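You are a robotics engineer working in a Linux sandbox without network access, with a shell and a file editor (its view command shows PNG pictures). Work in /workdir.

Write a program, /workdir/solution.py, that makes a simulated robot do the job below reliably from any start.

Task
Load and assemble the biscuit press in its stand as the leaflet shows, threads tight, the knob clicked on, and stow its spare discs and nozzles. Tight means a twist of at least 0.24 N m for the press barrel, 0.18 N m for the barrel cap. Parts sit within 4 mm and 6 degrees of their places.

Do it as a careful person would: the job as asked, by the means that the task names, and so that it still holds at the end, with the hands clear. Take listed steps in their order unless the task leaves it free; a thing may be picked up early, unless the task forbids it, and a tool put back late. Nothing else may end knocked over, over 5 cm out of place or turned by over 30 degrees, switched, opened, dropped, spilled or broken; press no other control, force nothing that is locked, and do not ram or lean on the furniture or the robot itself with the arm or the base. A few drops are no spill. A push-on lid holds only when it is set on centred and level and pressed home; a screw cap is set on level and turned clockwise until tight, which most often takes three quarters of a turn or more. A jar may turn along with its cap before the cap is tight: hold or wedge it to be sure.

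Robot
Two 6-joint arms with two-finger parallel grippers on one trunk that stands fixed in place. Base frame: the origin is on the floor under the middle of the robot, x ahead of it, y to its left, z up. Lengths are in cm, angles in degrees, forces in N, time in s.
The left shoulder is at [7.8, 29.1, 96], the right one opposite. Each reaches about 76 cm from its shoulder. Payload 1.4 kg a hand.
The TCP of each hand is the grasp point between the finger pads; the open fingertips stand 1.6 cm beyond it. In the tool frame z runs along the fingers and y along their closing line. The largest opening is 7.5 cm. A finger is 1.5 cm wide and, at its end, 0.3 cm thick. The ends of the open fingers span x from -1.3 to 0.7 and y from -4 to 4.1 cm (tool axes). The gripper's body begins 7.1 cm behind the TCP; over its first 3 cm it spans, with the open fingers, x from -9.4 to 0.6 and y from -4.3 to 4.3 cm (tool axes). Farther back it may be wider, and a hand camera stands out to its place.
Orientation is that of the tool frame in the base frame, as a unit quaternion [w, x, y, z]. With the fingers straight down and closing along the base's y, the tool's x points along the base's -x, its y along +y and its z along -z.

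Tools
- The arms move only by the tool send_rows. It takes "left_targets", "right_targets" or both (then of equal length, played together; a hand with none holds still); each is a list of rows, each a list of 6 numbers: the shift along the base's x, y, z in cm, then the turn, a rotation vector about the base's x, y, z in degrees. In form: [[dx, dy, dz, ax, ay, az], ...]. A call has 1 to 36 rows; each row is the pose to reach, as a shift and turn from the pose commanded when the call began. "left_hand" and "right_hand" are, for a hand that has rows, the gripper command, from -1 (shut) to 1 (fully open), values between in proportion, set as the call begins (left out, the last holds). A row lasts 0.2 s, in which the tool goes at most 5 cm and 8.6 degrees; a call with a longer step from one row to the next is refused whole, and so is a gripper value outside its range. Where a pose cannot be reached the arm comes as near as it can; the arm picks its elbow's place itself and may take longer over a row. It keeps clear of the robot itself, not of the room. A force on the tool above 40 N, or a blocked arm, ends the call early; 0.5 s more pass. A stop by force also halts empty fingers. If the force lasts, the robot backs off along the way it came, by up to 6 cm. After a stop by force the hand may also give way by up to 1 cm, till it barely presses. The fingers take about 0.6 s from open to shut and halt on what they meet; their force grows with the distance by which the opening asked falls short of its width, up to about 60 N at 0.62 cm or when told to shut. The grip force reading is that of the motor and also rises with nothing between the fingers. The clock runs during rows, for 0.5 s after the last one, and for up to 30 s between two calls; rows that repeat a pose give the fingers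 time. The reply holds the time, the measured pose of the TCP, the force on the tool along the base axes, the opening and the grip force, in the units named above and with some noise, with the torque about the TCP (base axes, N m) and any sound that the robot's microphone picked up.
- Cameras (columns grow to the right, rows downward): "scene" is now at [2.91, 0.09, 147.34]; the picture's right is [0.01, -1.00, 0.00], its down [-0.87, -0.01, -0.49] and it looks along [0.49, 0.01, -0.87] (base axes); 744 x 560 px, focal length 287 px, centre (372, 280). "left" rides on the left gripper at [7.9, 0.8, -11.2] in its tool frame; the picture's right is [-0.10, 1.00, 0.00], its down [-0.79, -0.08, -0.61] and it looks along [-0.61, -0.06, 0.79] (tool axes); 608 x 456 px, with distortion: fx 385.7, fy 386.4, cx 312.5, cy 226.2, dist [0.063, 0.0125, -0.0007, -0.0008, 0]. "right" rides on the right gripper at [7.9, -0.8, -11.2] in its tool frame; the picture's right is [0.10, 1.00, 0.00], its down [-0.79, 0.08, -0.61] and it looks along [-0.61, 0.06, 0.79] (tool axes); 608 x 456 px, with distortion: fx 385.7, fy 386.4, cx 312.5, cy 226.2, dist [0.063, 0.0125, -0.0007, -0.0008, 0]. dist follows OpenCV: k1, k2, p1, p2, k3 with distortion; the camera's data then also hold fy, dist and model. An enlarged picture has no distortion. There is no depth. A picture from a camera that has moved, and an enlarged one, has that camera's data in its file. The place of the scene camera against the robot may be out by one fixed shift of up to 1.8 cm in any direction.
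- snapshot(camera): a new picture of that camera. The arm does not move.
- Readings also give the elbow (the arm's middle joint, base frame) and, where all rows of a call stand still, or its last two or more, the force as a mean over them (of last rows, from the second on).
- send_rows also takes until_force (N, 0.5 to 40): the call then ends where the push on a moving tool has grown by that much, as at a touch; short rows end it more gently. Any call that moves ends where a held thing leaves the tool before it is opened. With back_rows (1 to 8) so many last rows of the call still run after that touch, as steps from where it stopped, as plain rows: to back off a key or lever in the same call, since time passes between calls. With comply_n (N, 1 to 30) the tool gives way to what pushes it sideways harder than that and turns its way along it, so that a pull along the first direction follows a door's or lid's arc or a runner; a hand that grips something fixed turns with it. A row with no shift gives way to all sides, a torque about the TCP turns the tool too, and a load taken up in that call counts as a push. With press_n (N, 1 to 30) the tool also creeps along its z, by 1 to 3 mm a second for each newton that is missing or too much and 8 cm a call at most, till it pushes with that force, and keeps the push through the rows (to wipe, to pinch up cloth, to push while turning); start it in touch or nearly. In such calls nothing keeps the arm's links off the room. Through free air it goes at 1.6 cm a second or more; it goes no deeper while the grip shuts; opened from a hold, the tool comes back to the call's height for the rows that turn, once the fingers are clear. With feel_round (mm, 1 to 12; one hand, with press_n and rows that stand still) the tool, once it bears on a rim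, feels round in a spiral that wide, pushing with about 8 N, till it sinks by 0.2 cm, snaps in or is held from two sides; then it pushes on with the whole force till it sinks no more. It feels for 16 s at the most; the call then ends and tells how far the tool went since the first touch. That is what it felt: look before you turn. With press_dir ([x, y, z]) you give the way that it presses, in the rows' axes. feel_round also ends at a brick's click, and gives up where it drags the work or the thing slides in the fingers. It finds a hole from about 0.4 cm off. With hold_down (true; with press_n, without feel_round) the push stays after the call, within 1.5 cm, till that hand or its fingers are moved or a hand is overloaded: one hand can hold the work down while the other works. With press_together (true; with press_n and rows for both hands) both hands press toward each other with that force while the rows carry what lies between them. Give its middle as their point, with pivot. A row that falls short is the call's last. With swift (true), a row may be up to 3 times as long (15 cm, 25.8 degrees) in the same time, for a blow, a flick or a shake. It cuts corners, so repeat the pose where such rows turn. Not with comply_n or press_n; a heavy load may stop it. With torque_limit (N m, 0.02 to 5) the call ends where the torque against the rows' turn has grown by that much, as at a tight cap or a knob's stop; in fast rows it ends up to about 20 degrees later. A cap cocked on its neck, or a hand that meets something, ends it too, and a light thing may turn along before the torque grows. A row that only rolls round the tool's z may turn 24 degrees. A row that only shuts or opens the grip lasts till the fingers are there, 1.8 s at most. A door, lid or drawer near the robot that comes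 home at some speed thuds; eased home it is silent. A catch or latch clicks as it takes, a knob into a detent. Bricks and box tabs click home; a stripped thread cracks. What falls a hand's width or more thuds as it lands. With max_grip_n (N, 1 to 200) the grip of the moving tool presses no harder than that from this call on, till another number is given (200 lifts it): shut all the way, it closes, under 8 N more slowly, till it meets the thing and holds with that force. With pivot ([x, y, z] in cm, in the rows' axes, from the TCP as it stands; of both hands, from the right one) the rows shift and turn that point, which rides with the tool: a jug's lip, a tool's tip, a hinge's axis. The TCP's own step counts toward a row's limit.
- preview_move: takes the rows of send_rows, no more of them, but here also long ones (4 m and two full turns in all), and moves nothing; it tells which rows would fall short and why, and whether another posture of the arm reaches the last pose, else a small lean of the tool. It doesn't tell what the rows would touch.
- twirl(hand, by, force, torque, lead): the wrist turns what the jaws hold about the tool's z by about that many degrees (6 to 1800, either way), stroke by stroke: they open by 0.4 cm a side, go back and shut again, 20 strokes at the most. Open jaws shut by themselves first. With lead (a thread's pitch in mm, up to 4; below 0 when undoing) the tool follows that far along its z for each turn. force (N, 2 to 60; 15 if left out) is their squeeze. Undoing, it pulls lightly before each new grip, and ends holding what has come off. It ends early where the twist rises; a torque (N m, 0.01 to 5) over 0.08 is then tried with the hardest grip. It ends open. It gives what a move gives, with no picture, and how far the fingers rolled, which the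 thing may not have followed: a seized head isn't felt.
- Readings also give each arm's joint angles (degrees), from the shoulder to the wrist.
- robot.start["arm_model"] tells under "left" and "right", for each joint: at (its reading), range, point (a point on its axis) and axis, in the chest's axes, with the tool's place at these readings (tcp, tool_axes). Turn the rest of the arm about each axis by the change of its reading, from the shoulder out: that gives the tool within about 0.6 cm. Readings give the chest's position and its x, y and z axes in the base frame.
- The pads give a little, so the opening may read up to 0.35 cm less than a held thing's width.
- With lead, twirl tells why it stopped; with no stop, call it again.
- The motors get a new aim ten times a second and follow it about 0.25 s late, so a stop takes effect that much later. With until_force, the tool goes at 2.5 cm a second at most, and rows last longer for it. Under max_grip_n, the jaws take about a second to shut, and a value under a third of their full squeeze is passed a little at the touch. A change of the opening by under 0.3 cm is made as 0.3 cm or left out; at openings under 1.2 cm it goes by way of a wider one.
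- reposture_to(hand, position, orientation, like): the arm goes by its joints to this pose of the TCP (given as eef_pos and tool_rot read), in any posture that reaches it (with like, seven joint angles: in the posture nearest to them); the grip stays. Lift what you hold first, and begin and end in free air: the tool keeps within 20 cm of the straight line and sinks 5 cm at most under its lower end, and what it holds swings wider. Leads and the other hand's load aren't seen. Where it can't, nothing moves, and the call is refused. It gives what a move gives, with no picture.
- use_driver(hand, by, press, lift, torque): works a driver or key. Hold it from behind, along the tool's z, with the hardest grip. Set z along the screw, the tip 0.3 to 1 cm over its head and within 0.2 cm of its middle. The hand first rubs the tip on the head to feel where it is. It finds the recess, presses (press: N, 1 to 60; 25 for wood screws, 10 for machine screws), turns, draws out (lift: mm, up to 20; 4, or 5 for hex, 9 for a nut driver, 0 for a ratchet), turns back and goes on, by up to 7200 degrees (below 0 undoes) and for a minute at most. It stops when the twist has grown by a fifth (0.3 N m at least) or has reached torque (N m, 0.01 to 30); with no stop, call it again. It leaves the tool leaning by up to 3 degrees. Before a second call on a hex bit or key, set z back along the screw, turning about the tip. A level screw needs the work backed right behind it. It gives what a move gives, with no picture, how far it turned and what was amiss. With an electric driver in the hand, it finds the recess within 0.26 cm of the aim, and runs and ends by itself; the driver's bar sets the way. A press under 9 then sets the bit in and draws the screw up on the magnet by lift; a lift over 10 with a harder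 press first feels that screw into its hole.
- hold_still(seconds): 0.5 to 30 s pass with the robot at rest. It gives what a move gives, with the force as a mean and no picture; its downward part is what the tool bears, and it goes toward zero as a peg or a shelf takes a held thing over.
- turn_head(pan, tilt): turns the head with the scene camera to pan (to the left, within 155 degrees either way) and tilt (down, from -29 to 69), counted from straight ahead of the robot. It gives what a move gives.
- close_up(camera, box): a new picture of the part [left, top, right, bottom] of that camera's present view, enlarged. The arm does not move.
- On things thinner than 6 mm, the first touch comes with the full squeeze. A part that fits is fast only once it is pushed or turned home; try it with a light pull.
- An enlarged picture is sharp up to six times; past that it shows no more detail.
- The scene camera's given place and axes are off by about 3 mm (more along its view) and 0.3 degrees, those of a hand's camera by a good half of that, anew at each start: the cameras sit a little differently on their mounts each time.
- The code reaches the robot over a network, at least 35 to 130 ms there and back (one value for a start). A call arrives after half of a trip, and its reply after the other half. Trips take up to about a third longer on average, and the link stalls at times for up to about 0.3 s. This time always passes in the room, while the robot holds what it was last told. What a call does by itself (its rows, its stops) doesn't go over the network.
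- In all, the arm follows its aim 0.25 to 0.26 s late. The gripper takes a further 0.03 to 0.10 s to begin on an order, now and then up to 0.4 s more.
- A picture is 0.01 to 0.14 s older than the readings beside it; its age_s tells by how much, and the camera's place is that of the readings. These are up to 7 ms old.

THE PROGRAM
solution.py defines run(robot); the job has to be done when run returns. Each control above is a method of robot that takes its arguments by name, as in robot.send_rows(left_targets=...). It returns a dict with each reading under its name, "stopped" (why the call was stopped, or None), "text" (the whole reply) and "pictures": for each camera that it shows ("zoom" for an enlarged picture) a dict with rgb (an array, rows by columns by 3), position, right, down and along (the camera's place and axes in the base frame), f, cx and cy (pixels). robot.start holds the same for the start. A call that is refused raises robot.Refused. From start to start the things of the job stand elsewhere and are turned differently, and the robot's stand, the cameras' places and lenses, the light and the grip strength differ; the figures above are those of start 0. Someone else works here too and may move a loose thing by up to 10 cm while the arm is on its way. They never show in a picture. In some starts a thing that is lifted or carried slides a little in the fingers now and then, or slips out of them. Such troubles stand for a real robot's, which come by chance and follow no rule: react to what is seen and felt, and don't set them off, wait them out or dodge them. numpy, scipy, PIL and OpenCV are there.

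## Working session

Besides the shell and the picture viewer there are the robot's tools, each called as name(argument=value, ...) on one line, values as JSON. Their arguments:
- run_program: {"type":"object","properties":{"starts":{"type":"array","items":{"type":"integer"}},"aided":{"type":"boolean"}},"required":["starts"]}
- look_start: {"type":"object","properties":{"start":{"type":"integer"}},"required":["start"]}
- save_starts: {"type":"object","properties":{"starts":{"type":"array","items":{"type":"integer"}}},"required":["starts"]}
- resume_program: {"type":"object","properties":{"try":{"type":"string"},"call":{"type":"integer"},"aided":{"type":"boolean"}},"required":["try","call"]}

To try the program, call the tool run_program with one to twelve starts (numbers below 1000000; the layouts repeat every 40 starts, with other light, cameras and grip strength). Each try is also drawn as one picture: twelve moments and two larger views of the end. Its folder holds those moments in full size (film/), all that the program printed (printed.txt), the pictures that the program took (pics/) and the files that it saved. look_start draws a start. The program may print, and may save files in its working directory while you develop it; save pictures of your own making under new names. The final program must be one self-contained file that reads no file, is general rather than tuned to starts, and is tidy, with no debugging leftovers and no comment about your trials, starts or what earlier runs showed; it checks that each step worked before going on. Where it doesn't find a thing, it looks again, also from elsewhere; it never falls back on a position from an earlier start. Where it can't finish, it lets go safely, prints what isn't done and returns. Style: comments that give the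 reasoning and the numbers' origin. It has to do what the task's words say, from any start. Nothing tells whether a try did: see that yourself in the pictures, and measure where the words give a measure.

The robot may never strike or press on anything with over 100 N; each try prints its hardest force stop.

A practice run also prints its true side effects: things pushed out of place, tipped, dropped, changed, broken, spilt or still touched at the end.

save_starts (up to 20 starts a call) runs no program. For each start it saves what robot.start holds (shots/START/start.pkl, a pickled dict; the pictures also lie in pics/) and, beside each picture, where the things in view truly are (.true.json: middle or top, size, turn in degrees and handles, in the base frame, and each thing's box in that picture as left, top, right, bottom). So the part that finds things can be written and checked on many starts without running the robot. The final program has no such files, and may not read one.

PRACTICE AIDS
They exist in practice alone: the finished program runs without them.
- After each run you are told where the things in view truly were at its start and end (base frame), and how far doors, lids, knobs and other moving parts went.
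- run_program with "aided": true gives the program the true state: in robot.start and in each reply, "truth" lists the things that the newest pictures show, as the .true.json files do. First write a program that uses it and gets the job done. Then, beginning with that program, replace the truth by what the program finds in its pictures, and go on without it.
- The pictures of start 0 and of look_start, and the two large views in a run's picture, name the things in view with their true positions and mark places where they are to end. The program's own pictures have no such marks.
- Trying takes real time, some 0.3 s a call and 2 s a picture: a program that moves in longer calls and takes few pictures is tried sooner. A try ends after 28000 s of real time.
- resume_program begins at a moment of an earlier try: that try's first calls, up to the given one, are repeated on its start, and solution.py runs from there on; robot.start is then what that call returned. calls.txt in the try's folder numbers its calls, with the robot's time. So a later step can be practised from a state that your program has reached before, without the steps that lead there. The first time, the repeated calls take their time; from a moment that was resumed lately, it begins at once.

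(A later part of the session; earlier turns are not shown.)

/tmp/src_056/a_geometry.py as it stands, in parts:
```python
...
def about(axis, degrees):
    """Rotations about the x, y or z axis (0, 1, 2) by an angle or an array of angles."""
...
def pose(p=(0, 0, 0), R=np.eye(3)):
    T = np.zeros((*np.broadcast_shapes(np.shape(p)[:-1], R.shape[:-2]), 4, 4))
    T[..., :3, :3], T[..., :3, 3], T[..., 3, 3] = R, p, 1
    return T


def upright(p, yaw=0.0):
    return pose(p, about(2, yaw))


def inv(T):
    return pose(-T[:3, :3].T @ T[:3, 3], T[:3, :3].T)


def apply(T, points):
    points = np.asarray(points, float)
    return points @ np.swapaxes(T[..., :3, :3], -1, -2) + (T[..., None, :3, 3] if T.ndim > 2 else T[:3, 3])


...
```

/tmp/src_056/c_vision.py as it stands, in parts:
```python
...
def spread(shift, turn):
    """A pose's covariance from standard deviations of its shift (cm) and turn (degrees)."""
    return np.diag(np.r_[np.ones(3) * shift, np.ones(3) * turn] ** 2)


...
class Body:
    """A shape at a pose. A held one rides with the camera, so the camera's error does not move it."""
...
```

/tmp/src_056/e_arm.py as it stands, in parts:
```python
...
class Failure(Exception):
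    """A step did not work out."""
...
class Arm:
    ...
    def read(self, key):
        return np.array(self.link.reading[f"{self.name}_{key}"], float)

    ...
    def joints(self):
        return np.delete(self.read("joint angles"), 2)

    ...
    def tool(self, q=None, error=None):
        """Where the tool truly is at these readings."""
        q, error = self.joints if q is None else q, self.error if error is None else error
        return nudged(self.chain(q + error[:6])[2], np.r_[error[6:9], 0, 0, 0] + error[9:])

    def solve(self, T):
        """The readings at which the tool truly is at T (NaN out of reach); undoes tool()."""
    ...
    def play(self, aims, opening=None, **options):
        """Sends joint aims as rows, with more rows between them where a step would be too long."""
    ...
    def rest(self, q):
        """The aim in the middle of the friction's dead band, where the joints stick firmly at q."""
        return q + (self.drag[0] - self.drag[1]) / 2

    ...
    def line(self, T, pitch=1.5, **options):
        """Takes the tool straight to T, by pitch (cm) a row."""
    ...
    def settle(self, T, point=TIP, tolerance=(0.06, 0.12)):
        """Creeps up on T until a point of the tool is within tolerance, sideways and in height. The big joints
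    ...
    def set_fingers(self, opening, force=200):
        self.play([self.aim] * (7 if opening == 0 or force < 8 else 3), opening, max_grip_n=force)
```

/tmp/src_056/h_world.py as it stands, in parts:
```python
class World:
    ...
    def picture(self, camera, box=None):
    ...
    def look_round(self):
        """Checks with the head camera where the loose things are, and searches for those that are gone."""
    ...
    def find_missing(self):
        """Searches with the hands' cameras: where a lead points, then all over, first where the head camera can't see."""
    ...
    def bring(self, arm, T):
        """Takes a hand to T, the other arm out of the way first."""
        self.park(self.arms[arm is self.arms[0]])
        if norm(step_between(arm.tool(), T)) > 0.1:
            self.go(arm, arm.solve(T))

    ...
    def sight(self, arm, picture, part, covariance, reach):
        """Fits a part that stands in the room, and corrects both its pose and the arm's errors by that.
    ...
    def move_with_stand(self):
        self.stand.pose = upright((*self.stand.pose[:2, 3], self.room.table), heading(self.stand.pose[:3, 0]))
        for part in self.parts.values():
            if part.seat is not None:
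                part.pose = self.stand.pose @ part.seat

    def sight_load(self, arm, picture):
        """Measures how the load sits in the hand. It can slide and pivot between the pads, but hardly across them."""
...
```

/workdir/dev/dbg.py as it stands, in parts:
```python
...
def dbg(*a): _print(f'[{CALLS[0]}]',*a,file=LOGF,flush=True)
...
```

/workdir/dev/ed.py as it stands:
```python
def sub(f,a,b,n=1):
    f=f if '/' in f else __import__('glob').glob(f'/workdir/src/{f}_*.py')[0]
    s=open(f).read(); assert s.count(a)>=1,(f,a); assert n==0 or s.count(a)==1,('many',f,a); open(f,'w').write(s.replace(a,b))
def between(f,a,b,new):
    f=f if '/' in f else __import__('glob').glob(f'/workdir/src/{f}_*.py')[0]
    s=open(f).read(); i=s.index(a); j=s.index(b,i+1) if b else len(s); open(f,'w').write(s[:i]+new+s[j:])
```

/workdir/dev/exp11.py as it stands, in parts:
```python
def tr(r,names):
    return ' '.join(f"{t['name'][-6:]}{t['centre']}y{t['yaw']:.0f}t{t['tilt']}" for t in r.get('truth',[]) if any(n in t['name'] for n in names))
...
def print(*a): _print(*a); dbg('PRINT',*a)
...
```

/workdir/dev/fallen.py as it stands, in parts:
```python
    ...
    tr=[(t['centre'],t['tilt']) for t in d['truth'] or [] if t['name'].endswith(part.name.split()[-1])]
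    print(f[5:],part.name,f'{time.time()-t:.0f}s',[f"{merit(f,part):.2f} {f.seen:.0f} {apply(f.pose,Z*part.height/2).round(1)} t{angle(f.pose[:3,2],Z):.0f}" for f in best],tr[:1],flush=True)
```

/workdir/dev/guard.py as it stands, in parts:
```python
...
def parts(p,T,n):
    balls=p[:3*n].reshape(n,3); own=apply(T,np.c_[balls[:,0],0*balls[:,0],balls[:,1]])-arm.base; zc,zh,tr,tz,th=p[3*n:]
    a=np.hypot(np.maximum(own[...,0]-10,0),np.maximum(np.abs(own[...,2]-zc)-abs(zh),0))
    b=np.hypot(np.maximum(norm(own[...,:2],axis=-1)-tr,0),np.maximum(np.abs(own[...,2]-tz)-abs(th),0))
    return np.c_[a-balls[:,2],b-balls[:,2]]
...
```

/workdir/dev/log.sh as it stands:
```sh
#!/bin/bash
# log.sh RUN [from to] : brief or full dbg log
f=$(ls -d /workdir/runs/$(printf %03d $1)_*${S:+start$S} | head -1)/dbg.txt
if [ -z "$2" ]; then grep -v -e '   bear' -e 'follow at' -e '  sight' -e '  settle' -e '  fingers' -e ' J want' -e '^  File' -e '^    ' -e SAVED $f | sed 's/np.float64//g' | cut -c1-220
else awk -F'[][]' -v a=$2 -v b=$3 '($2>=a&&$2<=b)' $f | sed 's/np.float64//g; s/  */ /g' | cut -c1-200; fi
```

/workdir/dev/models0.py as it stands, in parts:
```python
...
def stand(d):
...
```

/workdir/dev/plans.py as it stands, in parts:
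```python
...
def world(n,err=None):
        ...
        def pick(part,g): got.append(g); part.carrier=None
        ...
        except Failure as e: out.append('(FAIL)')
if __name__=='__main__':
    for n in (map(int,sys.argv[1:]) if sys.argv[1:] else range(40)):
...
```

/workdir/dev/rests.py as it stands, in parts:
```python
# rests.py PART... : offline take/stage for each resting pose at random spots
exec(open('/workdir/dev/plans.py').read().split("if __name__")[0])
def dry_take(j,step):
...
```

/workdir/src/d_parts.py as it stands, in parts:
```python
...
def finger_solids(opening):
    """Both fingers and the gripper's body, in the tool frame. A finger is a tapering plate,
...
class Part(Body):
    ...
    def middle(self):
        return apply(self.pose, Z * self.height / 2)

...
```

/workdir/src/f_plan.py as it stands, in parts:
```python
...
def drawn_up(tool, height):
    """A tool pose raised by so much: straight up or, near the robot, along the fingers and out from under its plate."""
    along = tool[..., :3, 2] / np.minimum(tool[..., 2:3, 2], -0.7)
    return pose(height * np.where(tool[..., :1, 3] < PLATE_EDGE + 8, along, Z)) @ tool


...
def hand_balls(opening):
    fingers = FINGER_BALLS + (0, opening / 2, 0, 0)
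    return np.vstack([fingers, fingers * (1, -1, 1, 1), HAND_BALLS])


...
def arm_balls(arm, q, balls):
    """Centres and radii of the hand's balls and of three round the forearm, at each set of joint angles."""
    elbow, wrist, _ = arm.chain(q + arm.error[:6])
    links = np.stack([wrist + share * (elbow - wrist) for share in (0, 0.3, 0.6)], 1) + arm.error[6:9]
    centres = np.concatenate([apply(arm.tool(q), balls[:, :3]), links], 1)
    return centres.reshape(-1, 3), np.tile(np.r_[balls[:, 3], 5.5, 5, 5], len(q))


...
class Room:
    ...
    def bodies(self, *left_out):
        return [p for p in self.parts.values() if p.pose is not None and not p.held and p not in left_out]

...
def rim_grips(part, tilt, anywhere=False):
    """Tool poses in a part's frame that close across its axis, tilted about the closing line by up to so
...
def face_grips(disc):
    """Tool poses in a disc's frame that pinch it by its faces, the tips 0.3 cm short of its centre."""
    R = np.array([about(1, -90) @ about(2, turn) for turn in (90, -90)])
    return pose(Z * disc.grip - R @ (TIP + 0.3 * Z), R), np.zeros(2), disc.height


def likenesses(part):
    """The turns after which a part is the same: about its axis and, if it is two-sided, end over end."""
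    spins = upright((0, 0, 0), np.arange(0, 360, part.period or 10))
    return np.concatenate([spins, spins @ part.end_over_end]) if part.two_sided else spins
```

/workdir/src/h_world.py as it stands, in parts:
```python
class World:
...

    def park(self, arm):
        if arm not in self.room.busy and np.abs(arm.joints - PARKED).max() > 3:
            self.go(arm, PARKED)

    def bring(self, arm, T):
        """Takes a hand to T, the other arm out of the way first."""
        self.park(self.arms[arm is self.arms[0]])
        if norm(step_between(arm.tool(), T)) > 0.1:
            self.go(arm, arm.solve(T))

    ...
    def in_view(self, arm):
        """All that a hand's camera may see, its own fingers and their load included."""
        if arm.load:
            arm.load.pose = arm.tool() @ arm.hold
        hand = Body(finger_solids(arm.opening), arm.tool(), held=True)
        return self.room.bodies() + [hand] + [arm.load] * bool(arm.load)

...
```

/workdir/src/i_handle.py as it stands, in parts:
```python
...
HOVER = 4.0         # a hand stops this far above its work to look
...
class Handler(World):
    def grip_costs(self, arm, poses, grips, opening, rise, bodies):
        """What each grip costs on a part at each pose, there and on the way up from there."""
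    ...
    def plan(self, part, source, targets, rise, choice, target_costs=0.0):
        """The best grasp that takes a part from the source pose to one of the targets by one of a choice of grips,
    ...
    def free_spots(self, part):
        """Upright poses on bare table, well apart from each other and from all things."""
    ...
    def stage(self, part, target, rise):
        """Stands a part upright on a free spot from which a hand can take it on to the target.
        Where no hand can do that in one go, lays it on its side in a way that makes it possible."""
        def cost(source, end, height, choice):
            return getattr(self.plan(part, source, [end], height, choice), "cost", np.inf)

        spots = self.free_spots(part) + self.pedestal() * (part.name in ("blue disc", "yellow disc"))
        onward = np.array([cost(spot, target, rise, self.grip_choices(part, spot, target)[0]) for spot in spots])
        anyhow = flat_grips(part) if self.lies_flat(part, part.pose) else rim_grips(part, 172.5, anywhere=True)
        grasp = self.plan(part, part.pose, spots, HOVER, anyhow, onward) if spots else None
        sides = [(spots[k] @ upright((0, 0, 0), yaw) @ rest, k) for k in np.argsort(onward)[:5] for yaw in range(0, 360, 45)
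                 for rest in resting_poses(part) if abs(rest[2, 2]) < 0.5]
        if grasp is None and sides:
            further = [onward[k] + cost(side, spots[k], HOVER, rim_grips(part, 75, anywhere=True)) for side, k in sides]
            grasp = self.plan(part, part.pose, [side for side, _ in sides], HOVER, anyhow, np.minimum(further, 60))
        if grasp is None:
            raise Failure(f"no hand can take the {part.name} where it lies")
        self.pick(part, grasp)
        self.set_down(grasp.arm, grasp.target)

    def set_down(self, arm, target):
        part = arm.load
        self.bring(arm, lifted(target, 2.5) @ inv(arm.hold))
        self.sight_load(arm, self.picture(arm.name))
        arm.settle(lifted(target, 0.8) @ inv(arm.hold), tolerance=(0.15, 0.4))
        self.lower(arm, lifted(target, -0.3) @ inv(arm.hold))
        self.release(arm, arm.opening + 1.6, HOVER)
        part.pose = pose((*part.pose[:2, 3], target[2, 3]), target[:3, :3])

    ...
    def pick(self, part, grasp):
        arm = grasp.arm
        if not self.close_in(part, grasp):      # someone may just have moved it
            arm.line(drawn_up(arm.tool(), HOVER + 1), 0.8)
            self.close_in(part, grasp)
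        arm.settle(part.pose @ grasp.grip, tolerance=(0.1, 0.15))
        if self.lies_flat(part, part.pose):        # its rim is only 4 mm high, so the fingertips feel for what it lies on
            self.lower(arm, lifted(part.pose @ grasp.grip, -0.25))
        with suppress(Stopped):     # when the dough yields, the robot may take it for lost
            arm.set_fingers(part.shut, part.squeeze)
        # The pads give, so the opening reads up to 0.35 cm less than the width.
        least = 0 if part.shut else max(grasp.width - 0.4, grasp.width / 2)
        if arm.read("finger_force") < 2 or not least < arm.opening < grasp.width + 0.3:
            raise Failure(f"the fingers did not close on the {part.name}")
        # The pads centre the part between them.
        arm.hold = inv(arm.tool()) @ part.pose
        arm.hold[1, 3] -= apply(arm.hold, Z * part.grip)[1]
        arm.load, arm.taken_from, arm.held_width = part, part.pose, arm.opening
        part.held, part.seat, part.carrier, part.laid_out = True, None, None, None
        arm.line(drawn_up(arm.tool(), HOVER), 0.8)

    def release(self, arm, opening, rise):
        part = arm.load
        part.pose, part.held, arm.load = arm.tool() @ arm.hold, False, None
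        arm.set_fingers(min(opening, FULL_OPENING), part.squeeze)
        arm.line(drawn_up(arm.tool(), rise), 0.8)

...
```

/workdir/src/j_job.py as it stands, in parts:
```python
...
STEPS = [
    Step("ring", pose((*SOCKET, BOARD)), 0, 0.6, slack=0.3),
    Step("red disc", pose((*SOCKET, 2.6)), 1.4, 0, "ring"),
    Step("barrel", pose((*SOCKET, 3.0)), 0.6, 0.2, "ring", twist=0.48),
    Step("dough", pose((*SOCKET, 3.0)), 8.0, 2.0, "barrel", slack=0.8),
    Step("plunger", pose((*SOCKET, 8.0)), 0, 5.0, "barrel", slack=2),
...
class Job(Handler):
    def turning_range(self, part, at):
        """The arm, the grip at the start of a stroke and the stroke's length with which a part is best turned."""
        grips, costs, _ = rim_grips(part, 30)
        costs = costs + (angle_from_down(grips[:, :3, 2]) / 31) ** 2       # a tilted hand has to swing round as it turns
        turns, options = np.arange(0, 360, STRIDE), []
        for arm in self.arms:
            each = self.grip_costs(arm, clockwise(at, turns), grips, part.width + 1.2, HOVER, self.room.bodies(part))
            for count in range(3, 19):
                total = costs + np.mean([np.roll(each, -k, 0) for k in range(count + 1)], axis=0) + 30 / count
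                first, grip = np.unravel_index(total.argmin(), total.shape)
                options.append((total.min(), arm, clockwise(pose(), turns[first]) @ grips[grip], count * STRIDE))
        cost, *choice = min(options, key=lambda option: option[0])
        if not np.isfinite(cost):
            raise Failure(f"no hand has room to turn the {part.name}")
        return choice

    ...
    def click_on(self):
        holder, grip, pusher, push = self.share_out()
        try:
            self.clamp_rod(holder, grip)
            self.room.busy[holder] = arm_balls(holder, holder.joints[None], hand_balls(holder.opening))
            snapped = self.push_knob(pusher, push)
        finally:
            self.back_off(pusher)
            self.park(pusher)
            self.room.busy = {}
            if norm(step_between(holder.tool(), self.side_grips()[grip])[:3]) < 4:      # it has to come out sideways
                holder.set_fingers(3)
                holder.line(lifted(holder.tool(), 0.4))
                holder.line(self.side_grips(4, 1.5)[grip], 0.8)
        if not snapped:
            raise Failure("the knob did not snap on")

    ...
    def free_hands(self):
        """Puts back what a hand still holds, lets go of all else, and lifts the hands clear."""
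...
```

```bash
cd /workdir; python3 - <<'EOF'
exec(open('/workdir/dev/ed.py').read())
sub('i','''        sides = [(spots[k] @''','''        if grasp is None and part.tilt > 120 and np.isfinite(onward).any():
            return self.turn_over(part, anyhow, np.array(spots), onward)
        sides = [(spots[k] @''')
sub('i','''        Where no hand can do that in one go, lays it on its side in a way that makes it possible."""''',
'''        Where no hand can do that in one go, turns it over or lays it on its side in a way that makes it possible."""''')
sub('i','''    def set_down(self, arm, target):''','''    def meeting(self, giver, taker, spots, onward):
        """Plans how one hand holds out its load, top first, for the other to stand it on one of some spots.
        Returns the load's pose in the air, the taker's grip, and the load's pose on the spot."""
        part, others, alike = giver.load, self.room.bodies(), likenesses(giver.load)
        grips, costs, width = rim_grips(part, 45)
        grips, balls = (alike[:, None] @ grips[costs == 0]).reshape(-1, 4, 4), hand_balls(width + 2)
        gaps = np.array([(cdist(apply(giver.hold @ grip, balls[:, :3]), balls[:, :3]) - balls[:, 3] - balls[:, 3:]).min() for grip in grips])
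        grips = grips[gaps > max(gaps.max() - 0.5, 0.3)]
        ends = (spots[:, None] @ alike).reshape(-1, 4, 4)
        put = self.grip_costs(taker, ends, grips, width + 1.6, HOVER, others) + np.repeat(onward, len(alike))[:, None]
        places = np.concatenate([pose((x, 4 * giver.side, self.room.table + z), about(2, yaw * giver.side) @ about(1, 90) @ about(2, np.arange(0, 360, 15)))
                                 for x, z, yaw in product((30, 38), (18, 26), (60, 90, 120))])
        give = sum(self.room.cost(giver, places @ inv(giver.hold) @ pose(-back * Z), balls, others, 3) for back in (0, 6))
        places, give = places[np.isfinite(give)], give[np.isfinite(give)]
        take = sum(self.room.cost(taker, places[:, None] @ grips @ pose(-back * Z), balls, others, 3) for back in (0, 6))
        total = give[:, None] + take + put.min(0, initial=np.inf)
        if not np.isfinite(total).any():
            raise Failure(f"the hands cannot pass the {part.name} between them")
        place, grip = np.unravel_index(total.argmin(), total.shape)
        return places[place], grips[grip], ends[put[:, grip].argmin()]

    def turn_over(self, part, choice, spots, onward):
        """Turns over a part that lies upside down, by passing it from one hand to the other."""
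        grasp = self.plan(part, part.pose, [part.pose], HOVER, choice)
        if grasp is None:
            raise Failure(f"no hand can take the {part.name} where it lies")
        self.pick(part, grasp)
        giver, taker = grasp.arm, self.other(grasp.arm)
        place, grip, spot = self.meeting(giver, taker, spots, onward)
        self.bring(giver, place @ inv(giver.hold))
        self.sight_load(giver, self.picture(giver.name))
        self.keep_still(giver)
        part.held = False       # to the other hand it is now a thing that stands in the room
        try:
            taker.set_fingers(part.width + 2)
            self.bring(taker, part.pose @ grip @ pose(-6 * Z))
            for back in (2.5, 0, 0):
                if not self.sight(taker, self.picture(taker.name), part, spread(0.2 + 0.1 * back, 1.5), 0.6 + 0.4 * back) and back:
                    raise Failure(f"the {part.name} is not seen in the other hand")
                taker.settle(part.pose @ grip @ pose(-back * Z), tolerance=(0.15, 0.2))
            self.close_on(taker, part, part.width)
            taker.taken_from = spot
        finally:
            spare = giver if taker.load else taker
            spare.load, part.held = None, True
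            self.keep_still(self.other(spare))
            spare.set_fingers(part.width + 2)
            spare.line(spare.tool() @ pose(-6 * Z), 0.8)
            self.park(spare)
            self.room.busy = {}
        self.set_down(taker, spot)

    def set_down(self, arm, target):''')
between('i','''        with suppress(Stopped):     # when the dough yields''','''    def release(''','''        self.close_on(arm, part, grasp.width)
        arm.line(drawn_up(arm.tool(), HOVER), 0.8)

    def close_on(self, arm, part, width):
        with suppress(Stopped):     # when the dough yields, the robot may take it for lost
            arm.set_fingers(part.shut, part.squeeze)
        # The pads give, so the opening reads up to 0.35 cm less than the width.
        least = 0 if part.shut else max(width - 0.4, width / 2)
        if arm.read("finger_force") < 2 or not least < arm.opening < width + 0.3:
            raise Failure(f"the fingers did not close on the {part.name}")
        # The pads centre the part between them.
        arm.hold = inv(arm.tool()) @ part.pose
        arm.hold[1, 3] -= apply(arm.hold, Z * part.grip)[1]
        arm.load, arm.taken_from, arm.held_width = part, part.pose, arm.opening
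        part.held, part.seat, part.carrier, part.laid_out = True, None, None, None

''')
sub('h','''    def park(self, arm):''','''    def other(self, arm):
        return self.arms[arm is self.arms[0]]

    def keep_still(self, arm):
        """Leaves an arm at its work, for the other one to steer round."""
        self.room.busy = {arm: arm_balls(arm, arm.joints[None], self.balls(arm))}

    def park(self, arm):''')
sub('h','''self.park(self.arms[arm is self.arms[0]])''','''self.park(self.other(arm))''')
sub('h','''        hand = Body(finger_solids(arm.opening), arm.tool(), held=True)
        return self.room.bodies() + [hand] + [arm.load] * bool(arm.load)''','''        hands = [Body(finger_solids(each.opening), each.tool(), held=each is arm) for each in (*self.room.busy, arm)]
        return self.room.bodies() + hands + [arm.load] * bool(arm.load)''')
sub('j','''            self.room.busy[holder] = arm_balls(holder, holder.joints[None], hand_balls(holder.opening))''','''            self.keep_still(holder)''')
sub('j','''        for arm in self.arms:
            arm.play([arm.rest(arm.joints)] * 4)''','''        self.room.busy = {}
        for arm in self.arms:
            arm.play([arm.rest(arm.joints)] * 4)''')
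EOF
L=0,2,3,12 timeout 550 python3 - <<'EOF'
exec(open('/workdir/dev/plans.py').read().split("if __name__")[0])
for n in (0,3,12):
  for name in ('cap','ring','knob','barrel'):
    j=world(n); p=j.parts[name]; step=[s for s in STEPS if s.name==name][0]
    for s in STEPS[:STEPS.index(step)]: j.parts[s.name].seat=s.seat
    j.move_with_stand(); p.pose=upright((*p.middle[:2],j.room.table),17)@p.end_over_end; p.laid_out=None
    spots=j.free_spots(p); t=time.time()
    g=j.plan(p,p.pose,[p.pose],HOVER,rim_grips(p,172.5,anywhere=True))
    if g is None: print(n,name,'no pick'); continue
    a=g.arm; a.load=p; p.held=True; a.hold=inv(g.grip)
    try:
        H,g2,e=j.meeting(a,j.other(a),np.array(spots),np.zeros(len(spots)))
        print(n,name,a.name,H[:3,3],H[:3,2],a.solve(H@g.grip).round(),j.other(a).solve(H@g2).round(),f'{time.time()-t:.0f}s')
    except Failure as e: print(n,name,e)
EOF
```

```text
0 cap left [38.   -4.   99.38] [ 0. -1.  0.] [ 24.  35. 114. -57.  17.  83.] [ 16.   4. 123.   4.  23. -44.] 0s
0 ring left [38.   -4.   99.38] [-0.5  -0.87  0.  ] [24. 37. 87. 40. 20. 75.] [ 18.  -4. 140. -26.  42.  16.] 0s
0 knob left [38.   -4.   99.38] [ 0. -1.  0.] [ 26.  33. 112. -49.  19.  70.] [ 15.   0. 128.  -1.  24. -51.] 1s
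0 barrel left [38.   -4.   91.38] [ 0. -1.  0.] [ 30.  53. 107. -70.  23.  90.] [ -1.  32. 122.  28.  15.  88.] 1s
3 cap left [38.   -4.   99.32] [ 0. -1.  0.] [ 24.  33. 114. -53.  17.  76.] [ 17.   2. 126.   1.  24. -46.] 0s
3 ring left [38.   -4.   99.32] [ 0. -1.  0.] [ 25.  24. 115. -34.  20.  31.] [ 16.   0. 128.  -1.  25. -50.] 0s
3 knob right [38.    4.   99.32] [0.5  0.87 0.  ] [ 33.  12. 119. -17.  52.  22.] [11. 29. 97. 46. 21. 50.] 1s
3 barrel left [38.   -4.   99.32] [ 0. -1.  0.] [ 30.  37. 108. -51.  23.  77.] [ -1.  18. 120.  34.  15.  88.] 1s
12 cap left [38.   -4.   99.42] [ 0. -1.  0.] [ 25.  32. 114. -49.  17.  69.] [ 17.   1. 128.  -3.  25. -48.] 0s
12 ring no pick
12 knob left [38.   -4.   99.42] [ 0. -1.  0.] [ 26.  36. 113. -56.  19.  83.] [ 15.   4. 123.   8.  22. -47.] 0s
12 barrel left [38.   -4.   91.42] [ 0. -1.  0.] [ 30.  53. 107. -70.  23.  90.] [ -1.  32. 122.  28.  15.  88.] 1s
```

```bash
cd /workdir; cat > dev/exp23.py <<'EOF'

# ---- handover test ----
import textwrap
_src=open('/workdir/src/i_handle.py').read(); _src=textwrap.dedent(_src[_src.index('    def meeting('):_src.index('    def turn_over(')])
_ns={}; exec(_src.replace('about(1, 90)','about(1, -90)').replace('grips[costs == 0]','(part.end_over_end @ grips[costs == 0])'),globals(),_ns)
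_meet=Handler.meeting
def work(self):
    for name in ('cap','ring','knob'):
        part=self.parts[name]; step=[s for s in STEPS if s.name==name][0]
        try:
            self.find_missing()
            Handler.meeting=_ns['meeting']; spots=np.array(self.free_spots(part)[:4])@part.end_over_end
            self.turn_over(part,rim_grips(part,45),spots,np.zeros(len(spots))); Handler.meeting=_meet
            self.look_round(); self.find_missing(); dbg('FLIPPED',name,part.tilt,tr(self.link.reading,[name]))
            self.stage(part,self.stand.pose@step.seat,step.entry+HOVER)
            self.look_round(); self.find_missing(); dbg('BACK',name,part.tilt,tr(self.link.reading,[name]))
        except Failure as f:
            print(name,f); self.free_hands(); self.look_round()
_Job.work=work
EOF
dev/mk.sh dev/dbg.py dev/exp11.py dev/exp23.py
```

```text
(no output)
```

run_program(starts=[41,46], aided=true)

```text
start 41: the program ran to its end; ended at 746 s after 234 calls; force stops 0; side effects: none; picture: runs/060_start41/film.png
truly, at the start (base frame, cm): press stand middle [49.5, -2.2, 74.9], turned -102.0 degrees; six-sided end ring middle [32.3, 18.6, 73.8], turned -115.0 degrees; pattern disc middle [39.7, -21.3, 75.4], turned -76.0 degrees; pattern disc middle [43.5, -27.9, 76.4], turned -76.0 degrees; pattern disc middle [39.2, -28.9, 76.4], turned -76.0 degrees; chilled dough roll middle [32.7, 5.4, 75.9], turned 81.0 degrees; plunger middle [48.5, 17.3, 77.6], turned 163.0 degrees; piping nozzle middle [33.2, -9.8, 74.9], turned 10.0 degrees; piping nozzle middle [39.3, -8.5, 74.9], turned 8.0 degrees; press barrel middle [55.5, 27.6, 75.3], turned 157.0 degrees; barrel cap middle [41.2, 34.6, 73.7], turned 164.0 degrees; plunger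 knob middle [33.1, 27.9, 74.4], turned 79.0 degrees; drying block middle [40.6, -25.0, 74.4], turned -76.0 degrees; saucer middle [32.7, 5.4, 73.6], turned 81.0 degrees; leaflet middle [67.9, -1.0, 86.3], turned -90.0 degrees
truly, at the end (base frame, cm): press stand middle [49.5, -2.2, 74.9], turned -102.0 degrees; six-sided end ring middle [58.4, -31.8, 73.8], turned 120.0 degrees; pattern disc middle [39.7, -21.3, 75.4], turned -76.0 degrees; pattern disc middle [43.5, -27.9, 76.4], turned -76.0 degrees; pattern disc middle [39.2, -28.9, 76.4], turned -76.0 degrees; chilled dough roll middle [32.7, 5.4, 75.9], turned 81.0 degrees; plunger middle [48.5, 17.3, 77.6], turned 163.0 degrees; piping nozzle middle [33.2, -9.8, 74.9], turned 10.0 degrees; piping nozzle middle [39.3, -8.5, 74.9], turned 8.0 degrees; press barrel middle [55.5, 27.6, 75.3], turned 157.0 degrees; barrel cap middle [41.2, 34.7, 73.7], turned 164.0 degrees; plunger knob middle [42.7, 12.0, 74.4], turned 50.0 degrees; pineapple biscuit middle [32.4, 48.6, 74.5], turned -70.0 degrees; pineapple biscuit middle [32.4, 54.5, 74.5], turned -110.0 degrees; pineapple biscuit middle [38.2, 48.6, 74.5], turned 170.0 degrees; pineapple biscuit middle [32.4, 60.4, 74.5], turned -150.0 degrees
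cap the hands cannot pass the cap between them
ring the ring is not where it was
knob the knob is not seen in the other hand
Not done: ring, red disc, barrel, dough, plunger, cap, knob, blue disc, yellow disc, first nozzle, second nozzle.

start 46: the program ran to its end; ended at 826 s after 257 calls; force stops 0; side effects: none; picture: runs/060_start46/film.png
truly, at the start (base frame, cm): press stand middle [49.6, 11.9, 74.9], turned -92.0 degrees; six-sided end ring middle [41.5, 34.6, 73.8], turned 179.0 degrees; pattern disc middle [43.9, -3.7, 75.4], turned -90.0 degrees; pattern disc middle [45.9, -11.0, 76.4], turned -90.0 degrees; pattern disc middle [41.5, -11.0, 76.4], turned -90.0 degrees; chilled dough roll middle [32.5, 8.6, 75.9], turned 115.0 degrees; plunger middle [31.6, 42.1, 77.6], turned -155.0 degrees; piping nozzle middle [49.6, -17.3, 74.9], turned -178.0 degrees; piping nozzle middle [54.1, -22.0, 74.9], turned -37.0 degrees; press barrel middle [41.0, 45.8, 75.3], turned 105.0 degrees; barrel cap middle [50.5, 33.2, 73.7], turned -45.0 degrees; plunger knob middle [59.3, 38.9, 74.4], turned -77.0 degrees; saucer middle [32.5, 8.6, 73.6], turned 115.0 degrees; pineapple biscuit middle [32.4, 58.6, 74.5], turned -70.0 degrees; pineapple biscuit middle [38.2, 58.6, 74.5], turned 170.0 degrees; drying block middle [43.8, -7.5, 74.4], turned -90.0 degrees
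truly, at the end (base frame, cm): press stand middle [49.6, 11.9, 74.9], turned -92.0 degrees; six-sided end ring middle [31.9, -11.7, 73.8], turned -120.0 degrees; pattern disc middle [43.8, -3.9, 75.4], turned -90.0 degrees; pattern disc middle [45.9, -11.2, 76.4], turned -90.0 degrees; pattern disc middle [41.7, -11.4, 76.4], turned -90.0 degrees; chilled dough roll middle [32.5, 8.6, 75.9], turned 115.0 degrees; plunger middle [31.6, 42.1, 77.6], turned -155.0 degrees; piping nozzle middle [49.6, -17.3, 74.9], turned -178.0 degrees; piping nozzle middle [54.1, -22.0, 74.9], turned -37.0 degrees; press barrel middle [41.0, 45.8, 75.3], turned 105.0 degrees; barrel cap middle [50.4, 33.2, 73.7], turned -45.0 degrees; plunger knob middle [37.3, 22.1, 74.4], turned -1.0 degrees; pineapple biscuit middle [32.4, 58.6, 74.5], turned -70.0 degrees; pineapple biscuit middle [38.2, 58.6, 74.5], turned 170.0 degrees; pineapple biscuit middle [32.4, 64.5, 74.5], turned -110.0 degrees; biscuit sheet middle [35.3, 64.5, 73.4], turned -90.0 degrees
cap the hands cannot pass the cap between them
knob the knob is not seen in the other hand
Not done: ring, red disc, barrel, dough, plunger, cap, knob, blue disc, yellow disc, first nozzle, second nozzle.
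```

```bash
cd /workdir; for s in 41 46; do echo == $s; S=$s dev/log.sh 60 0 300 | grep -v -e 'follow at' -e 'fallen' -e 'look_round' -e SAVED -e 'settle' -e 'find_miss'| cut -c1-140 | sed 's/cam \[.*body/b/' ; done
```

```text
== 41
[12] sight_fingers ? False sc 0.84 0.84 col 0.78 seen 26 b [ 0. 0. -0. -0. -0. 0.]
[12] sight stand True sc 0.83 0.83/0.83 col 0.95 seen 220 b [ 0. -0. 0. 0. 0. -0.]
[14] sight_fingers ? False sc 0.82 0.82 col 0.80 seen 26 b [-0. 0. -0. -0. 0. 0.]
[14] sight stand True sc 0.85 0.85/0.85 col 0.96 seen 199 b [-0. -0. -0. 0. 0. -0.01]
[17] sight_fingers ? False sc 0.87 0.87 col 0.83 seen 25 b [ 0. -0. -0. -0. -0. 0.]
[17] sight stand True sc 0.84 0.84/0.84 col 0.95 seen 228 b [ 0. -0. 0. -0. 0. 0.]
[19] sight_fingers ? False sc 0.87 0.87 col 0.81 seen 25 b [-0. 0. 0. 0. -0. -0.]
[19] sight stand True sc 0.80 0.80/0.80 col 0.95 seen 219 b [-0. 0. 0. -0. -0. 0.01]
[19] {'stand': [49.1, -1.8, 75.5], 'drying block': [40.2, -24.7, 75.0], 'saucer': [32.4, 5.8, 74.2], 'ring': [31.9, 19.0, 74.4], 'cap': [41.
[20] fingers 7.4 -> 7.5 0.0
[23] sight cap True sc 0.75 0.75/0.75 col 0.97 seen 35 b [-0.67 0.07 -0.01 0.04 0.05 -0.48]
[26] sight cap True sc 0.72 0.72/0.72 col 0.97 seen 34 b [-0.04 -0.04 -0.01 0.13 0.11 0.67]
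[28] fingers 0.0 -> 5.32 22.7
[29] PRINT cap the hands cannot pass the cap between them
[32] sight_load cap True sc 0.64 0.64/0.66 col 0.97 seen 32 b [-0.06 -0.05 0. -0.02 0.5 -0. ]
[37] lower 0.3355962353234503 0.0s
[38] fingers 6.92 -> 6.92 0.1
[49] sight cap True sc 0.65 0.65/0.65 col 0.95 seen 38 b [-0.05 0.02 -0.07 -0.69 2.33 -0.41]
[51] sight cap True sc 0.66 0.66/0.66 col 0.96 seen 37 b [-0.02 -0.08 -0.17 0.55 14.27 0.15]
[51] SEEK cap [[40.0, 35.0, 74.0], [41.0, 35.0, 75.0]] -> ([40.2, 35.2, 74.4], 'tilt', 0, 'hd', -49) 17s el cap[41.2, 34.7, 73.7]y164t0
[52] fingers 7.5 -> 7.5 0.0
[54] sight ring True sc 0.65 0.65/0.64 col 0.93 seen 75 b [-0.42 -0.13 -0. -0.03 0.11 -0.47]
[59] sight ring True sc 0.71 0.71/0.71 col 0.94 seen 67 b [-0.05 0.01 -0.01 0.04 0.01 0.12]
[61] fingers 0.0 -> 5.53 21.4
[64] sight_load ring True sc 0.54 0.54/0.54 col 0.76 seen 64 b [ 0.07 -0.07 0.07 -0.46 0.19 0.43]
[65] fingers 7.6 -> 7.5 0.2
[67] sight ring True sc 0.65 0.65/0.66 col 0.90 seen 40 b [ 0.07 0.1 -0.18 0.88 1.56 -0.55]
[70] sight ring True sc 0.58 0.58/0.60 col 0.86 seen 46 b [ 0.01 0.02 -0.03 -1.35 0.28 -0.44]
[72] sight ring True sc 0.58 0.58/0.58 col 0.86 seen 58 b [-0.02 0.08 -0.01 0.99 -0.4 -0.51]
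[74] fingers 0.0 -> 5.53 22.6
[75] fingers 7.6 -> 7.5 0.1
[79] sight_load ring True sc 0.70 0.70/0.71 col 0.96 seen 53 b [-0. 0.09 -0.01 0.59 0.26 -0.15]
[86] lower 0.31759337746896676 0.0s
[87] fingers 7.130000000000001 -> 7.13 0.1
[97] sight ring True sc 0.70 0.70/0.70 col 0.94 seen 52 b [-0.22 0.24 -0.11 -0.47 -0.16 0.3 ]
[99] sight ring True sc 0.64 0.64/0.64 col 0.91 seen 51 b [ 0.13 -0.14 0.07 0.62 0.19 -0.53]
[99] SEEK ring [[54.0, -28.0, 74.0], [54.0, -28.0, 74.0]] -> ([54.0, -28.2, 74.4], 'tilt', 180, 'hd', -25) 20s d ring[54.0, -28.4, 73.8]y120
[104] sight cap True sc 0.66 0.66/0.66 col 0.96 seen 36 b [-0.11 -0.1 -0.12 -0.88 1.93 -0.24]
[106] sight cap True sc 0.67 0.67/0.66 col 0.96 seen 37 b [-0.02 0. -0.1 1.66 14.56 0.23]
[106] SEEK cap [[40.0, 35.0, 74.0], [41.0, 35.0, 75.0]] -> ([40.3, 35.3, 74.4], 'tilt', 0, 'hd', 27) 18s el cap[41.2, 34.7, 73.7]y164t0
[106] FLIPPED ring 179.99988540334746 d ring[54.0, -28.4, 73.8]y120t180
[107] fingers 7.5 -> 7.5 0.1
[110] sight ring False sc 0.03 0.01/0.03 col 0.39 seen 60 b [ 2.05 0.64 -0. 0.43 1.18 11.2 ]
[112] sight ring False sc 0.06 0.02/0.06 col 0.36 seen 57 b [ 2.29 0.63 -0.03 -0.23 0.11 -0.25]
[114] sight ring False sc 0.07 0.02/0.07 col 0.44 seen 52 b [ 2.36 -2.29 0.02 1.01 0.63 4.75]
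[114] PRINT ring the ring is not where it was
[125] sight ring True sc 0.74 0.74/0.74 col 0.95 seen 60 b [-0.08 0.16 0.17 -0.04 0.39 -0.44]
[127] sight ring True sc 0.76 0.76/0.75 col 0.96 seen 41 b [ 0. -0.03 -0.09 -0.94 -1.54 0.47]
[127] SEEK ring [[54.0, -28.0, 74.0], [58.0, -32.0, 74.0]] -> ([58.4, -31.5, 74.4], 'tilt', 180, 'hd', 124) 14s d ring[58.4, -31.8, 73.8]y12
[132] sight cap True sc 0.66 0.66/0.66 col 0.96 seen 37 b [ 0.05 -0.04 -0.09 0.3 0.78 -0.15]
[134] sight cap True sc 0.66 0.66/0.66 col 0.96 seen 37 b [-0.02 -0.01 -0.11 0.92 14.37 0.35]
[134] SEEK cap [[40.0, 35.0, 74.0], [41.0, 35.0, 75.0]] -> ([40.4, 35.3, 74.4], 'tilt', 0, 'hd', 29) 17s el cap[41.2, 34.7, 73.7]y164t0
[135] fingers 5.6 -> 5.6 0.0
[137] sight knob True sc 0.53 0.53/0.52 col 0.78 seen 16 b [-0.57 -0.05 -0. -0.01 0.01 -0.34]
[140] sight knob True sc 0.59 0.59/0.59 col 0.92 seen 18 b [ 0.02 -0.03 0. 0.06 -0.01 0.11]
[142] fingers 0.0 -> 3.46 22.5
[145] sight_load knob True sc 0.23 0.23/0.22 col 0.45 seen 15 b [-0.01 -0.15 0. 0.56 0.01 -0.85]
[146] fingers 5.6 -> 5.6 0.0
[148] sight knob True sc 0.43 0.43/0.43 col 0.82 seen 24 b [ 0.31 -0. -0.06 0.76 0.01 0.49]
[153] sight knob True sc 0.38 0.38/0.38 col 0.78 seen 23 b [-0. 0.09 -0.05 0.26 0.02 0.14]
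[156] sight knob True sc 0.42 0.42/0.42 col 0.78 seen 24 b [ 0.04 -0. -0.03 0.05 0.01 0.14]
[157] fingers 0.0 -> 3.44 22.3
[158] fingers 5.6 -> 5.56 0.0
[162] sight_load knob True sc 0.43 0.43/0.43 col 0.72 seen 24 b [-0.02 -0.02 0.02 0.56 -1.31 -0.02]
[168] lower 0.4518841845933963 0.0s
[169] fingers 5.04 -> 5.05 0.1
[177] fingers 7.5 -> 7.45 0.0
[180] sight ring True sc 0.75 0.75/0.75 col 0.95 seen 60 b [ 0.02 0.17 -0.05 0.39 -0.25 0.86]
[182] sight ring True sc 0.76 0.76/0.76 col 0.96 seen 42 b [-0.02 -0.03 -0.1 -0.91 -1.63 0.59]
[182] SEEK ring [[58.0, -32.0, 74.0], [58.0, -32.0, 74.0]] -> ([58.3, -31.5, 74.4], 'tilt', 180, 'hd', 138) 24s d ring[58.4, -31.8, 73.8]y12
[185] fingers 7.5 -> 7.46 0.1
[188] sight cap True sc 0.66 0.66/0.66 col 0.96 seen 38 b [ 0.13 -0.05 -0.13 -0.19 -0.3 -0.3 ]
[190] sight cap True sc 0.67 0.67/0.67 col 0.96 seen 37 b [-0.04 -0.08 -0.03 0.73 15.01 0.28]
[190] SEEK cap [[40.0, 35.0, 74.0], [41.0, 35.0, 75.0]] -> ([40.3, 35.3, 74.4], 'tilt', 0, 'hd', 16) 21s el cap[41.2, 34.7, 73.7]y164t0
[194] sight knob True sc 0.51 0.51/0.51 col 0.82 seen 25 b [-0.03 -0.05 -0.06 0.06 0.28 0.03]
[196] sight knob True sc 0.45 0.45/0.45 col 0.75 seen 25 b [ 0.11 -0.04 0.02 -1.1 0.83 -0.03]
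[196] SEEK knob [[42.0, 12.0, 75.0], [42.0, 12.0, 76.0]] -> ([42.2, 12.1, 75.1], 'tilt', 180, 'hd', 91) 18s r knob[42.7, 11.8, 74.4]y50t180
[196] FLIPPED knob 179.99988540334746 r knob[42.7, 11.8, 74.4]y50t180
[197] fingers 5.6 -> 5.56 0.1
[199] sight knob True sc 0.46 0.46/0.46 col 0.82 seen 25 b [-0.13 0.1 0.02 -0.72 0.27 -0.08]
[202] sight knob True sc 0.46 0.46/0.46 col 0.82 seen 25 b [ 0. 0.1 0.01 -0.27 -0.26 0.08]
[204] fingers 0.0 -> 3.46 21.3
[207] sight_load knob True sc 0.26 0.26/0.27 col 0.64 seen 22 b [ 0.1 -0.2 0.02 -0.39 0.01 -0.76]
[208] fingers 5.6 -> 5.54 0.1
[210] sight knob False sc 0.14 0.14/0.14 col 0.23 seen 13 b [ 0.09 -0.11 0.03 0.95 -0.02 0.47]
[211] fingers 5.6 -> 5.54 0.2
[213] PRINT knob the knob is not seen in the other hand
[216] sight_load knob True sc 0.45 0.45/0.44 col 0.79 seen 22 b [ 0.01 0.03 0.07 -0.02 -0.15 0. ]
[221] lower 0.19094397050923817 0.0s
[222] fingers 5.0600000000000005 -> 5.05 0.1
[232] PRINT Not done: ring, red disc, barrel, dough, plunger, cap, knob, blue disc, yellow disc, first nozzle, second nozzle.
[232] TIMES {'reposture_to': [2.0, 1.0], 'send_rows': [151.0, 401.0], 'turn_head': [1.0, 0.0], 'snapshot': [54.0, 46.0], 'close_up': [24.0, 
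== 46
[12] sight_fingers ? False sc 0.86 0.86 col 0.82 seen 26 b [ 0. -0. -0. 0. 0. -0.]
[12] sight stand True sc 0.86 0.86/0.87 col 0.95 seen 192 b [-0. 0. -0. -0. -0. 0.]
[14] sight_fingers ? False sc 0.84 0.84 col 0.79 seen 26 b [ 0. 0. 0. 0. -0. -0.]
[14] sight stand True sc 0.82 0.82/0.82 col 0.94 seen 220 b [-0. -0. 0. 0. 0. -0.02]
[17] sight_fingers ? False sc 0.87 0.87 col 0.82 seen 26 b [ 0. 0. 0. -0. -0. 0.]
[17] sight stand True sc 0.71 0.71/0.76 col 0.96 seen 224 b [-0. -0. -0. 0. 0. 0.]
[19] sight_fingers ? False sc 0.81 0.81 col 0.76 seen 26 b [ 0. 0. 0. -0. -0. 0.]
[19] sight stand True sc 0.81 0.81/0.81 col 0.97 seen 207 b [-0. 0. -0. -0. -0. 0.]
[19] {'stand': [50.7, 11.8, 75.6], 'drying block': [44.7, -7.6, 75.0], 'saucer': [33.5, 8.7, 74.2], 'ring': [42.7, 34.6, 74.5], 'cap': [51.8
[20] fingers 7.4 -> 7.5 0.1
[23] sight cap True sc 0.74 0.74/0.74 col 0.97 seen 37 b [-0.06 0.19 0. 0.1 -0.04 -0.3 ]
[28] sight cap True sc 0.73 0.73/0.73 col 0.97 seen 35 b [-0.02 -0.05 -0. 0.13 -0.02 0.38]
[31] fingers 0.0 -> 5.3 20.6
[32] PRINT cap the hands cannot pass the cap between them
[35] sight_load cap True sc 0.71 0.71/0.71 col 0.98 seen 33 b [-0.01 -0.01 0.04 -0.1 0.16 0.01]
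[40] lower 0.3279395093065176 0.0s
[41] fingers 6.9 -> 6.9 0.1
[52] sight cap True sc 0.75 0.75/0.75 col 0.97 seen 37 b [-0.09 0. 0.01 -0.2 -0.04 0.09]
[54] sight cap True sc 0.71 0.71/0.71 col 0.96 seen 37 b [ 0.09 -0.03 0.07 0.02 -0.16 -0.12]
[54] SEEK cap [[52.0, 33.0, 74.0], [51.0, 33.0, 75.0]] -> ([51.6, 33.4, 74.4], 'tilt', 0, 'hd', -1) 18s el cap[50.4, 33.2, 73.7]y-45t0
[55] fingers 7.5 -> 7.5 0.0
[57] sight ring True sc 0.69 0.69/0.69 col 0.92 seen 72 b [ 0.02 0.08 0. 0.13 0.03 -0.41]
[61] sight ring True sc 0.75 0.75/0.75 col 0.95 seen 67 b [-0.02 0.04 -0. 0.09 -0.1 0.19]
[64] fingers 0.0 -> 5.53 21.4
[67] sight_load ring True sc 0.65 0.65/0.65 col 0.83 seen 63 b [-0.01 -0.05 -0. -0.47 0.11 0.1 ]
[68] fingers 7.6 -> 7.5 0.0
[70] sight ring True sc 0.57 0.57/0.56 col 0.93 seen 39 b [ 0.13 0.12 -0.3 -0.05 0.31 0.28]
[72] sight ring True sc 0.53 0.53/0.53 col 0.91 seen 55 b [ 0.03 0.06 0.02 -0.75 -0.03 -0.89]
[74] sight ring True sc 0.51 0.51/0.51 col 0.88 seen 58 b [ 0.04 0.03 0.03 0.55 -0.13 0.09]
[75] fingers 0.0 -> 5.53 21.3
[76] fingers 7.6 -> 7.5 0.1
[80] sight_load ring True sc 0.64 0.64/0.64 col 0.95 seen 53 b [-0.01 -0.02 0.03 0.86 0.06 0.15]
[88] lower 0.362141403634908 0.0s
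[89] fingers 7.130000000000001 -> 7.12 0.1
[99] sight ring True sc 0.64 0.64/0.63 col 0.94 seen 65 b [ 0.07 0.08 0.02 0.62 0.06 -0.75]
[101] sight ring True sc 0.69 0.69/0.68 col 0.95 seen 51 b [-0.03 -0.02 0.08 -0.39 -0.38 0.38]
[101] SEEK ring [[32.0, -12.0, 74.0], [32.0, -12.0, 74.0]] -> ([32.2, -12.0, 74.5], 'tilt', 180, 'hd', 56) 21s d ring[31.4, -11.8, 73.8]y120
[106] sight cap True sc 0.74 0.74/0.74 col 0.97 seen 38 b [ 0.05 -0.07 -0. 0.34 -0.33 0.09]
[108] sight cap True sc 0.71 0.71/0.71 col 0.97 seen 37 b [ 0.07 0.04 0.01 0.25 0.27 -0.08]
[108] SEEK cap [[52.0, 33.0, 74.0], [52.0, 33.0, 74.0]] -> ([51.6, 33.4, 74.4], 'tilt', 0, 'hd', 109) 19s el cap[50.4, 33.2, 73.7]y-45t0
[108] FLIPPED ring 179.9998854065279 d ring[31.4, -11.8, 73.8]y120t180
[109] fingers 7.5 -> 7.5 0.0
[111] sight ring True sc 0.63 0.63/0.63 col 0.95 seen 61 b [-0.29 0.06 0.04 -0.84 1.05 -0.19]
[115] sight ring True sc 0.65 0.65/0.66 col 0.94 seen 58 b [-0.03 -0.07 0.02 -0.16 -0.82 -0.16]
[120] fingers 0.0 -> 5.53 20.8
[123] sight_load ring True sc 0.54 0.54/0.54 col 0.86 seen 53 b [-0.12 -0.02 -0.13 -0.55 -0.01 0.41]
[124] fingers 7.6 -> 7.5 0.1
[126] sight ring True sc 0.66 0.66/0.67 col 0.90 seen 62 b [ 0.12 0.05 -0.2 -0.02 0.2 2.65]
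[128] sight ring True sc 0.57 0.57/0.57 col 0.85 seen 63 b [ 0.05 0.02 0.03 -0.42 -0.21 -0.7 ]
[130] sight ring True sc 0.53 0.53/0.54 col 0.85 seen 71 b [ 0.02 0. 0. 0.34 -0.11 -0.53]
[131] fingers 0.0 -> 5.54 21.0
[132] fingers 7.6 -> 7.5 0.0
[136] sight_load ring True sc 0.65 0.65/0.65 col 0.94 seen 69 b [ 0.01 -0.03 0.04 -0.51 -0.59 -0.18]
[140] lower 0.8311093964648251 0.0s
[141] fingers 7.140000000000001 -> 7.14 0.3
[151] sight ring True sc 0.71 0.71/0.71 col 0.94 seen 66 b [ 0.02 0.18 -0.08 -0.02 -0.07 -0.19]
[153] sight ring True sc 0.73 0.73/0.74 col 0.95 seen 67 b [ 0.07 -0.05 0.08 0.31 0.19 0.13]
[153] SEEK ring [[32.0, -12.0, 74.0], [32.0, -12.0, 75.0]] -> ([32.6, -11.9, 74.5], 'tilt', 0, 'hd', -148) 22s d ring[31.9, -11.7, 73.8]y-12
[158] sight cap True sc 0.75 0.75/0.75 col 0.97 seen 38 b [ 0.06 -0.08 0.12 -0.32 -0.52 0.06]
[160] sight cap True sc 0.72 0.72/0.72 col 0.96 seen 36 b [ 0.01 -0.05 -0.01 0.18 0.38 -0.13]
[160] SEEK cap [[52.0, 33.0, 74.0], [52.0, 33.0, 74.0]] -> ([51.6, 33.4, 74.4], 'tilt', 0, 'hd', 120) 20s el cap[50.4, 33.2, 73.7]y-45t0
[160] BACK ring 0.00011459347208369784 d ring[31.9, -11.7, 73.8]y-120t0
[161] fingers 5.6 -> 5.59 0.1
[163] sight knob True sc 0.60 0.60/0.60 col 0.89 seen 14 b [-0.02 -0.1 -0. 0.05 0.02 0.04]
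[167] sight knob True sc 0.49 0.49/0.49 col 0.87 seen 15 b [-0.01 0.05 0. 0.04 0.02 0.13]
[168] fingers 0.0 -> 3.47 21.1
[171] sight_load knob True sc 0.26 0.26/0.26 col 0.54 seen 12 b [ 0.13 -0.14 0.06 -0.14 -0.08 0.16]
[172] fingers 5.6 -> 5.64 0.1
[174] sight knob True sc 0.48 0.48/0.49 col 0.75 seen 22 b [-0.14 0.14 -0.38 1.55 0.92 -0.7 ]
[176] sight knob True sc 0.46 0.46/0.46 col 0.73 seen 22 b [ 0.03 0.1 -0.05 -0.19 -0.08 0.26]
[178] sight knob True sc 0.45 0.45/0.45 col 0.73 seen 22 b [ 0.05 0.06 0.02 -0.03 -0.02 0.41]
[180] fingers 0.0 -> 3.43 21.9
[181] fingers 5.6 -> 5.56 0.0
[185] sight_load knob True sc 0.35 0.35/0.36 col 0.66 seen 27 b [-0.02 -0.03 0.05 0.53 -1.34 -0.02]
[190] lower 0.599626188443608 0.0s
[191] fingers 5.03 -> 5.03 0.1
[199] fingers 7.5 -> 7.5 0.0
[202] sight ring True sc 0.72 0.72/0.72 col 0.94 seen 66 b [ 0. 0.12 -0.11 0.06 -0.63 -0.18]
[204] sight ring True sc 0.73 0.73/0.73 col 0.95 seen 67 b [-0.05 0.04 0.08 -0.05 0.61 0.55]
[204] SEEK ring [[33.0, -12.0, 74.0], [32.0, -12.0, 75.0]] -> ([32.5, -11.8, 74.5], 'tilt', 0, 'hd', -144) 25s 
[207] fingers 7.5 -> 7.46 0.0
[210] sight cap True sc 0.76 0.76/0.76 col 0.97 seen 38 b [-0.02 0.03 -0.07 0.69 -0.3 0.1 ]
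[212] sight cap True sc 0.71 0.71/0.71 col 0.96 seen 36 b [ 0.07 0.01 0.03 0.02 0.43 -0.05]
[212] SEEK cap [[52.0, 33.0, 74.0], [51.0, 33.0, 75.0]] -> ([51.6, 33.5, 74.4], 'tilt', 0, 'hd', 140) 20s 
[216] sight knob True sc 0.68 0.68/0.67 col 0.94 seen 25 b [ 0.03 0.09 -0.06 -0. -0.15 0. ]
[218] sight knob True sc 0.53 0.53/0.53 col 0.81 seen 25 b [ 0.04 -0. 0.01 -0.39 1.08 0.02]
[218] SEEK knob [[38.0, 22.0, 75.0], [38.0, 22.0, 76.0]] -> ([38.2, 22.2, 75.1], 'tilt', 180, 'hd', 55) 18s 
[218] FLIPPED knob 179.99988540334746 
[219] fingers 5.6 -> 5.56 0.0
[221] sight knob True sc 0.68 0.68/0.68 col 0.94 seen 25 b [-0.06 0.07 -0. 0.38 -0.01 0.27]
[225] sight knob True sc 0.61 0.61/0.61 col 0.90 seen 25 b [-0.04 -0.03 -0.01 0.24 -0.22 -0.09]
[226] fingers 0.0 -> 3.47 21.7
[229] sight_load knob True sc 0.23 0.23/0.23 col 0.47 seen 22 b [ 0.05 -0.1 0.01 -0.21 0. -0.52]
[230] fingers 5.6 -> 5.59 0.0
[232] sight knob False sc 0.16 0.16/0.16 col 0.25 seen 13 b [ 0.17 -0.21 -0.33 0.7 -0. 0.31]
[233] fingers 5.6 -> 5.59 0.0
[235] PRINT knob the knob is not seen in the other hand
[238] sight_load knob True sc 0.57 0.57/0.58 col 0.86 seen 22 b [-0.03 -0.03 0.09 0.16 -0.09 -0. ]
[244] lower 0.20429643691080912 0.0s
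[245] fingers 5.07 -> 5.07 0.2
[255] PRINT Not done: ring, red disc, barrel, dough, plunger, cap, knob, blue disc, yellow disc, first nozzle, second nozzle.
[255] TIMES {'reposture_to': [2.0, 1.0], 'send_rows': [170.0, 441.0], 'turn_head': [1.0, 1.0], 'snapshot': [58.0, 51.0], 'close_up': [24.0, 
```

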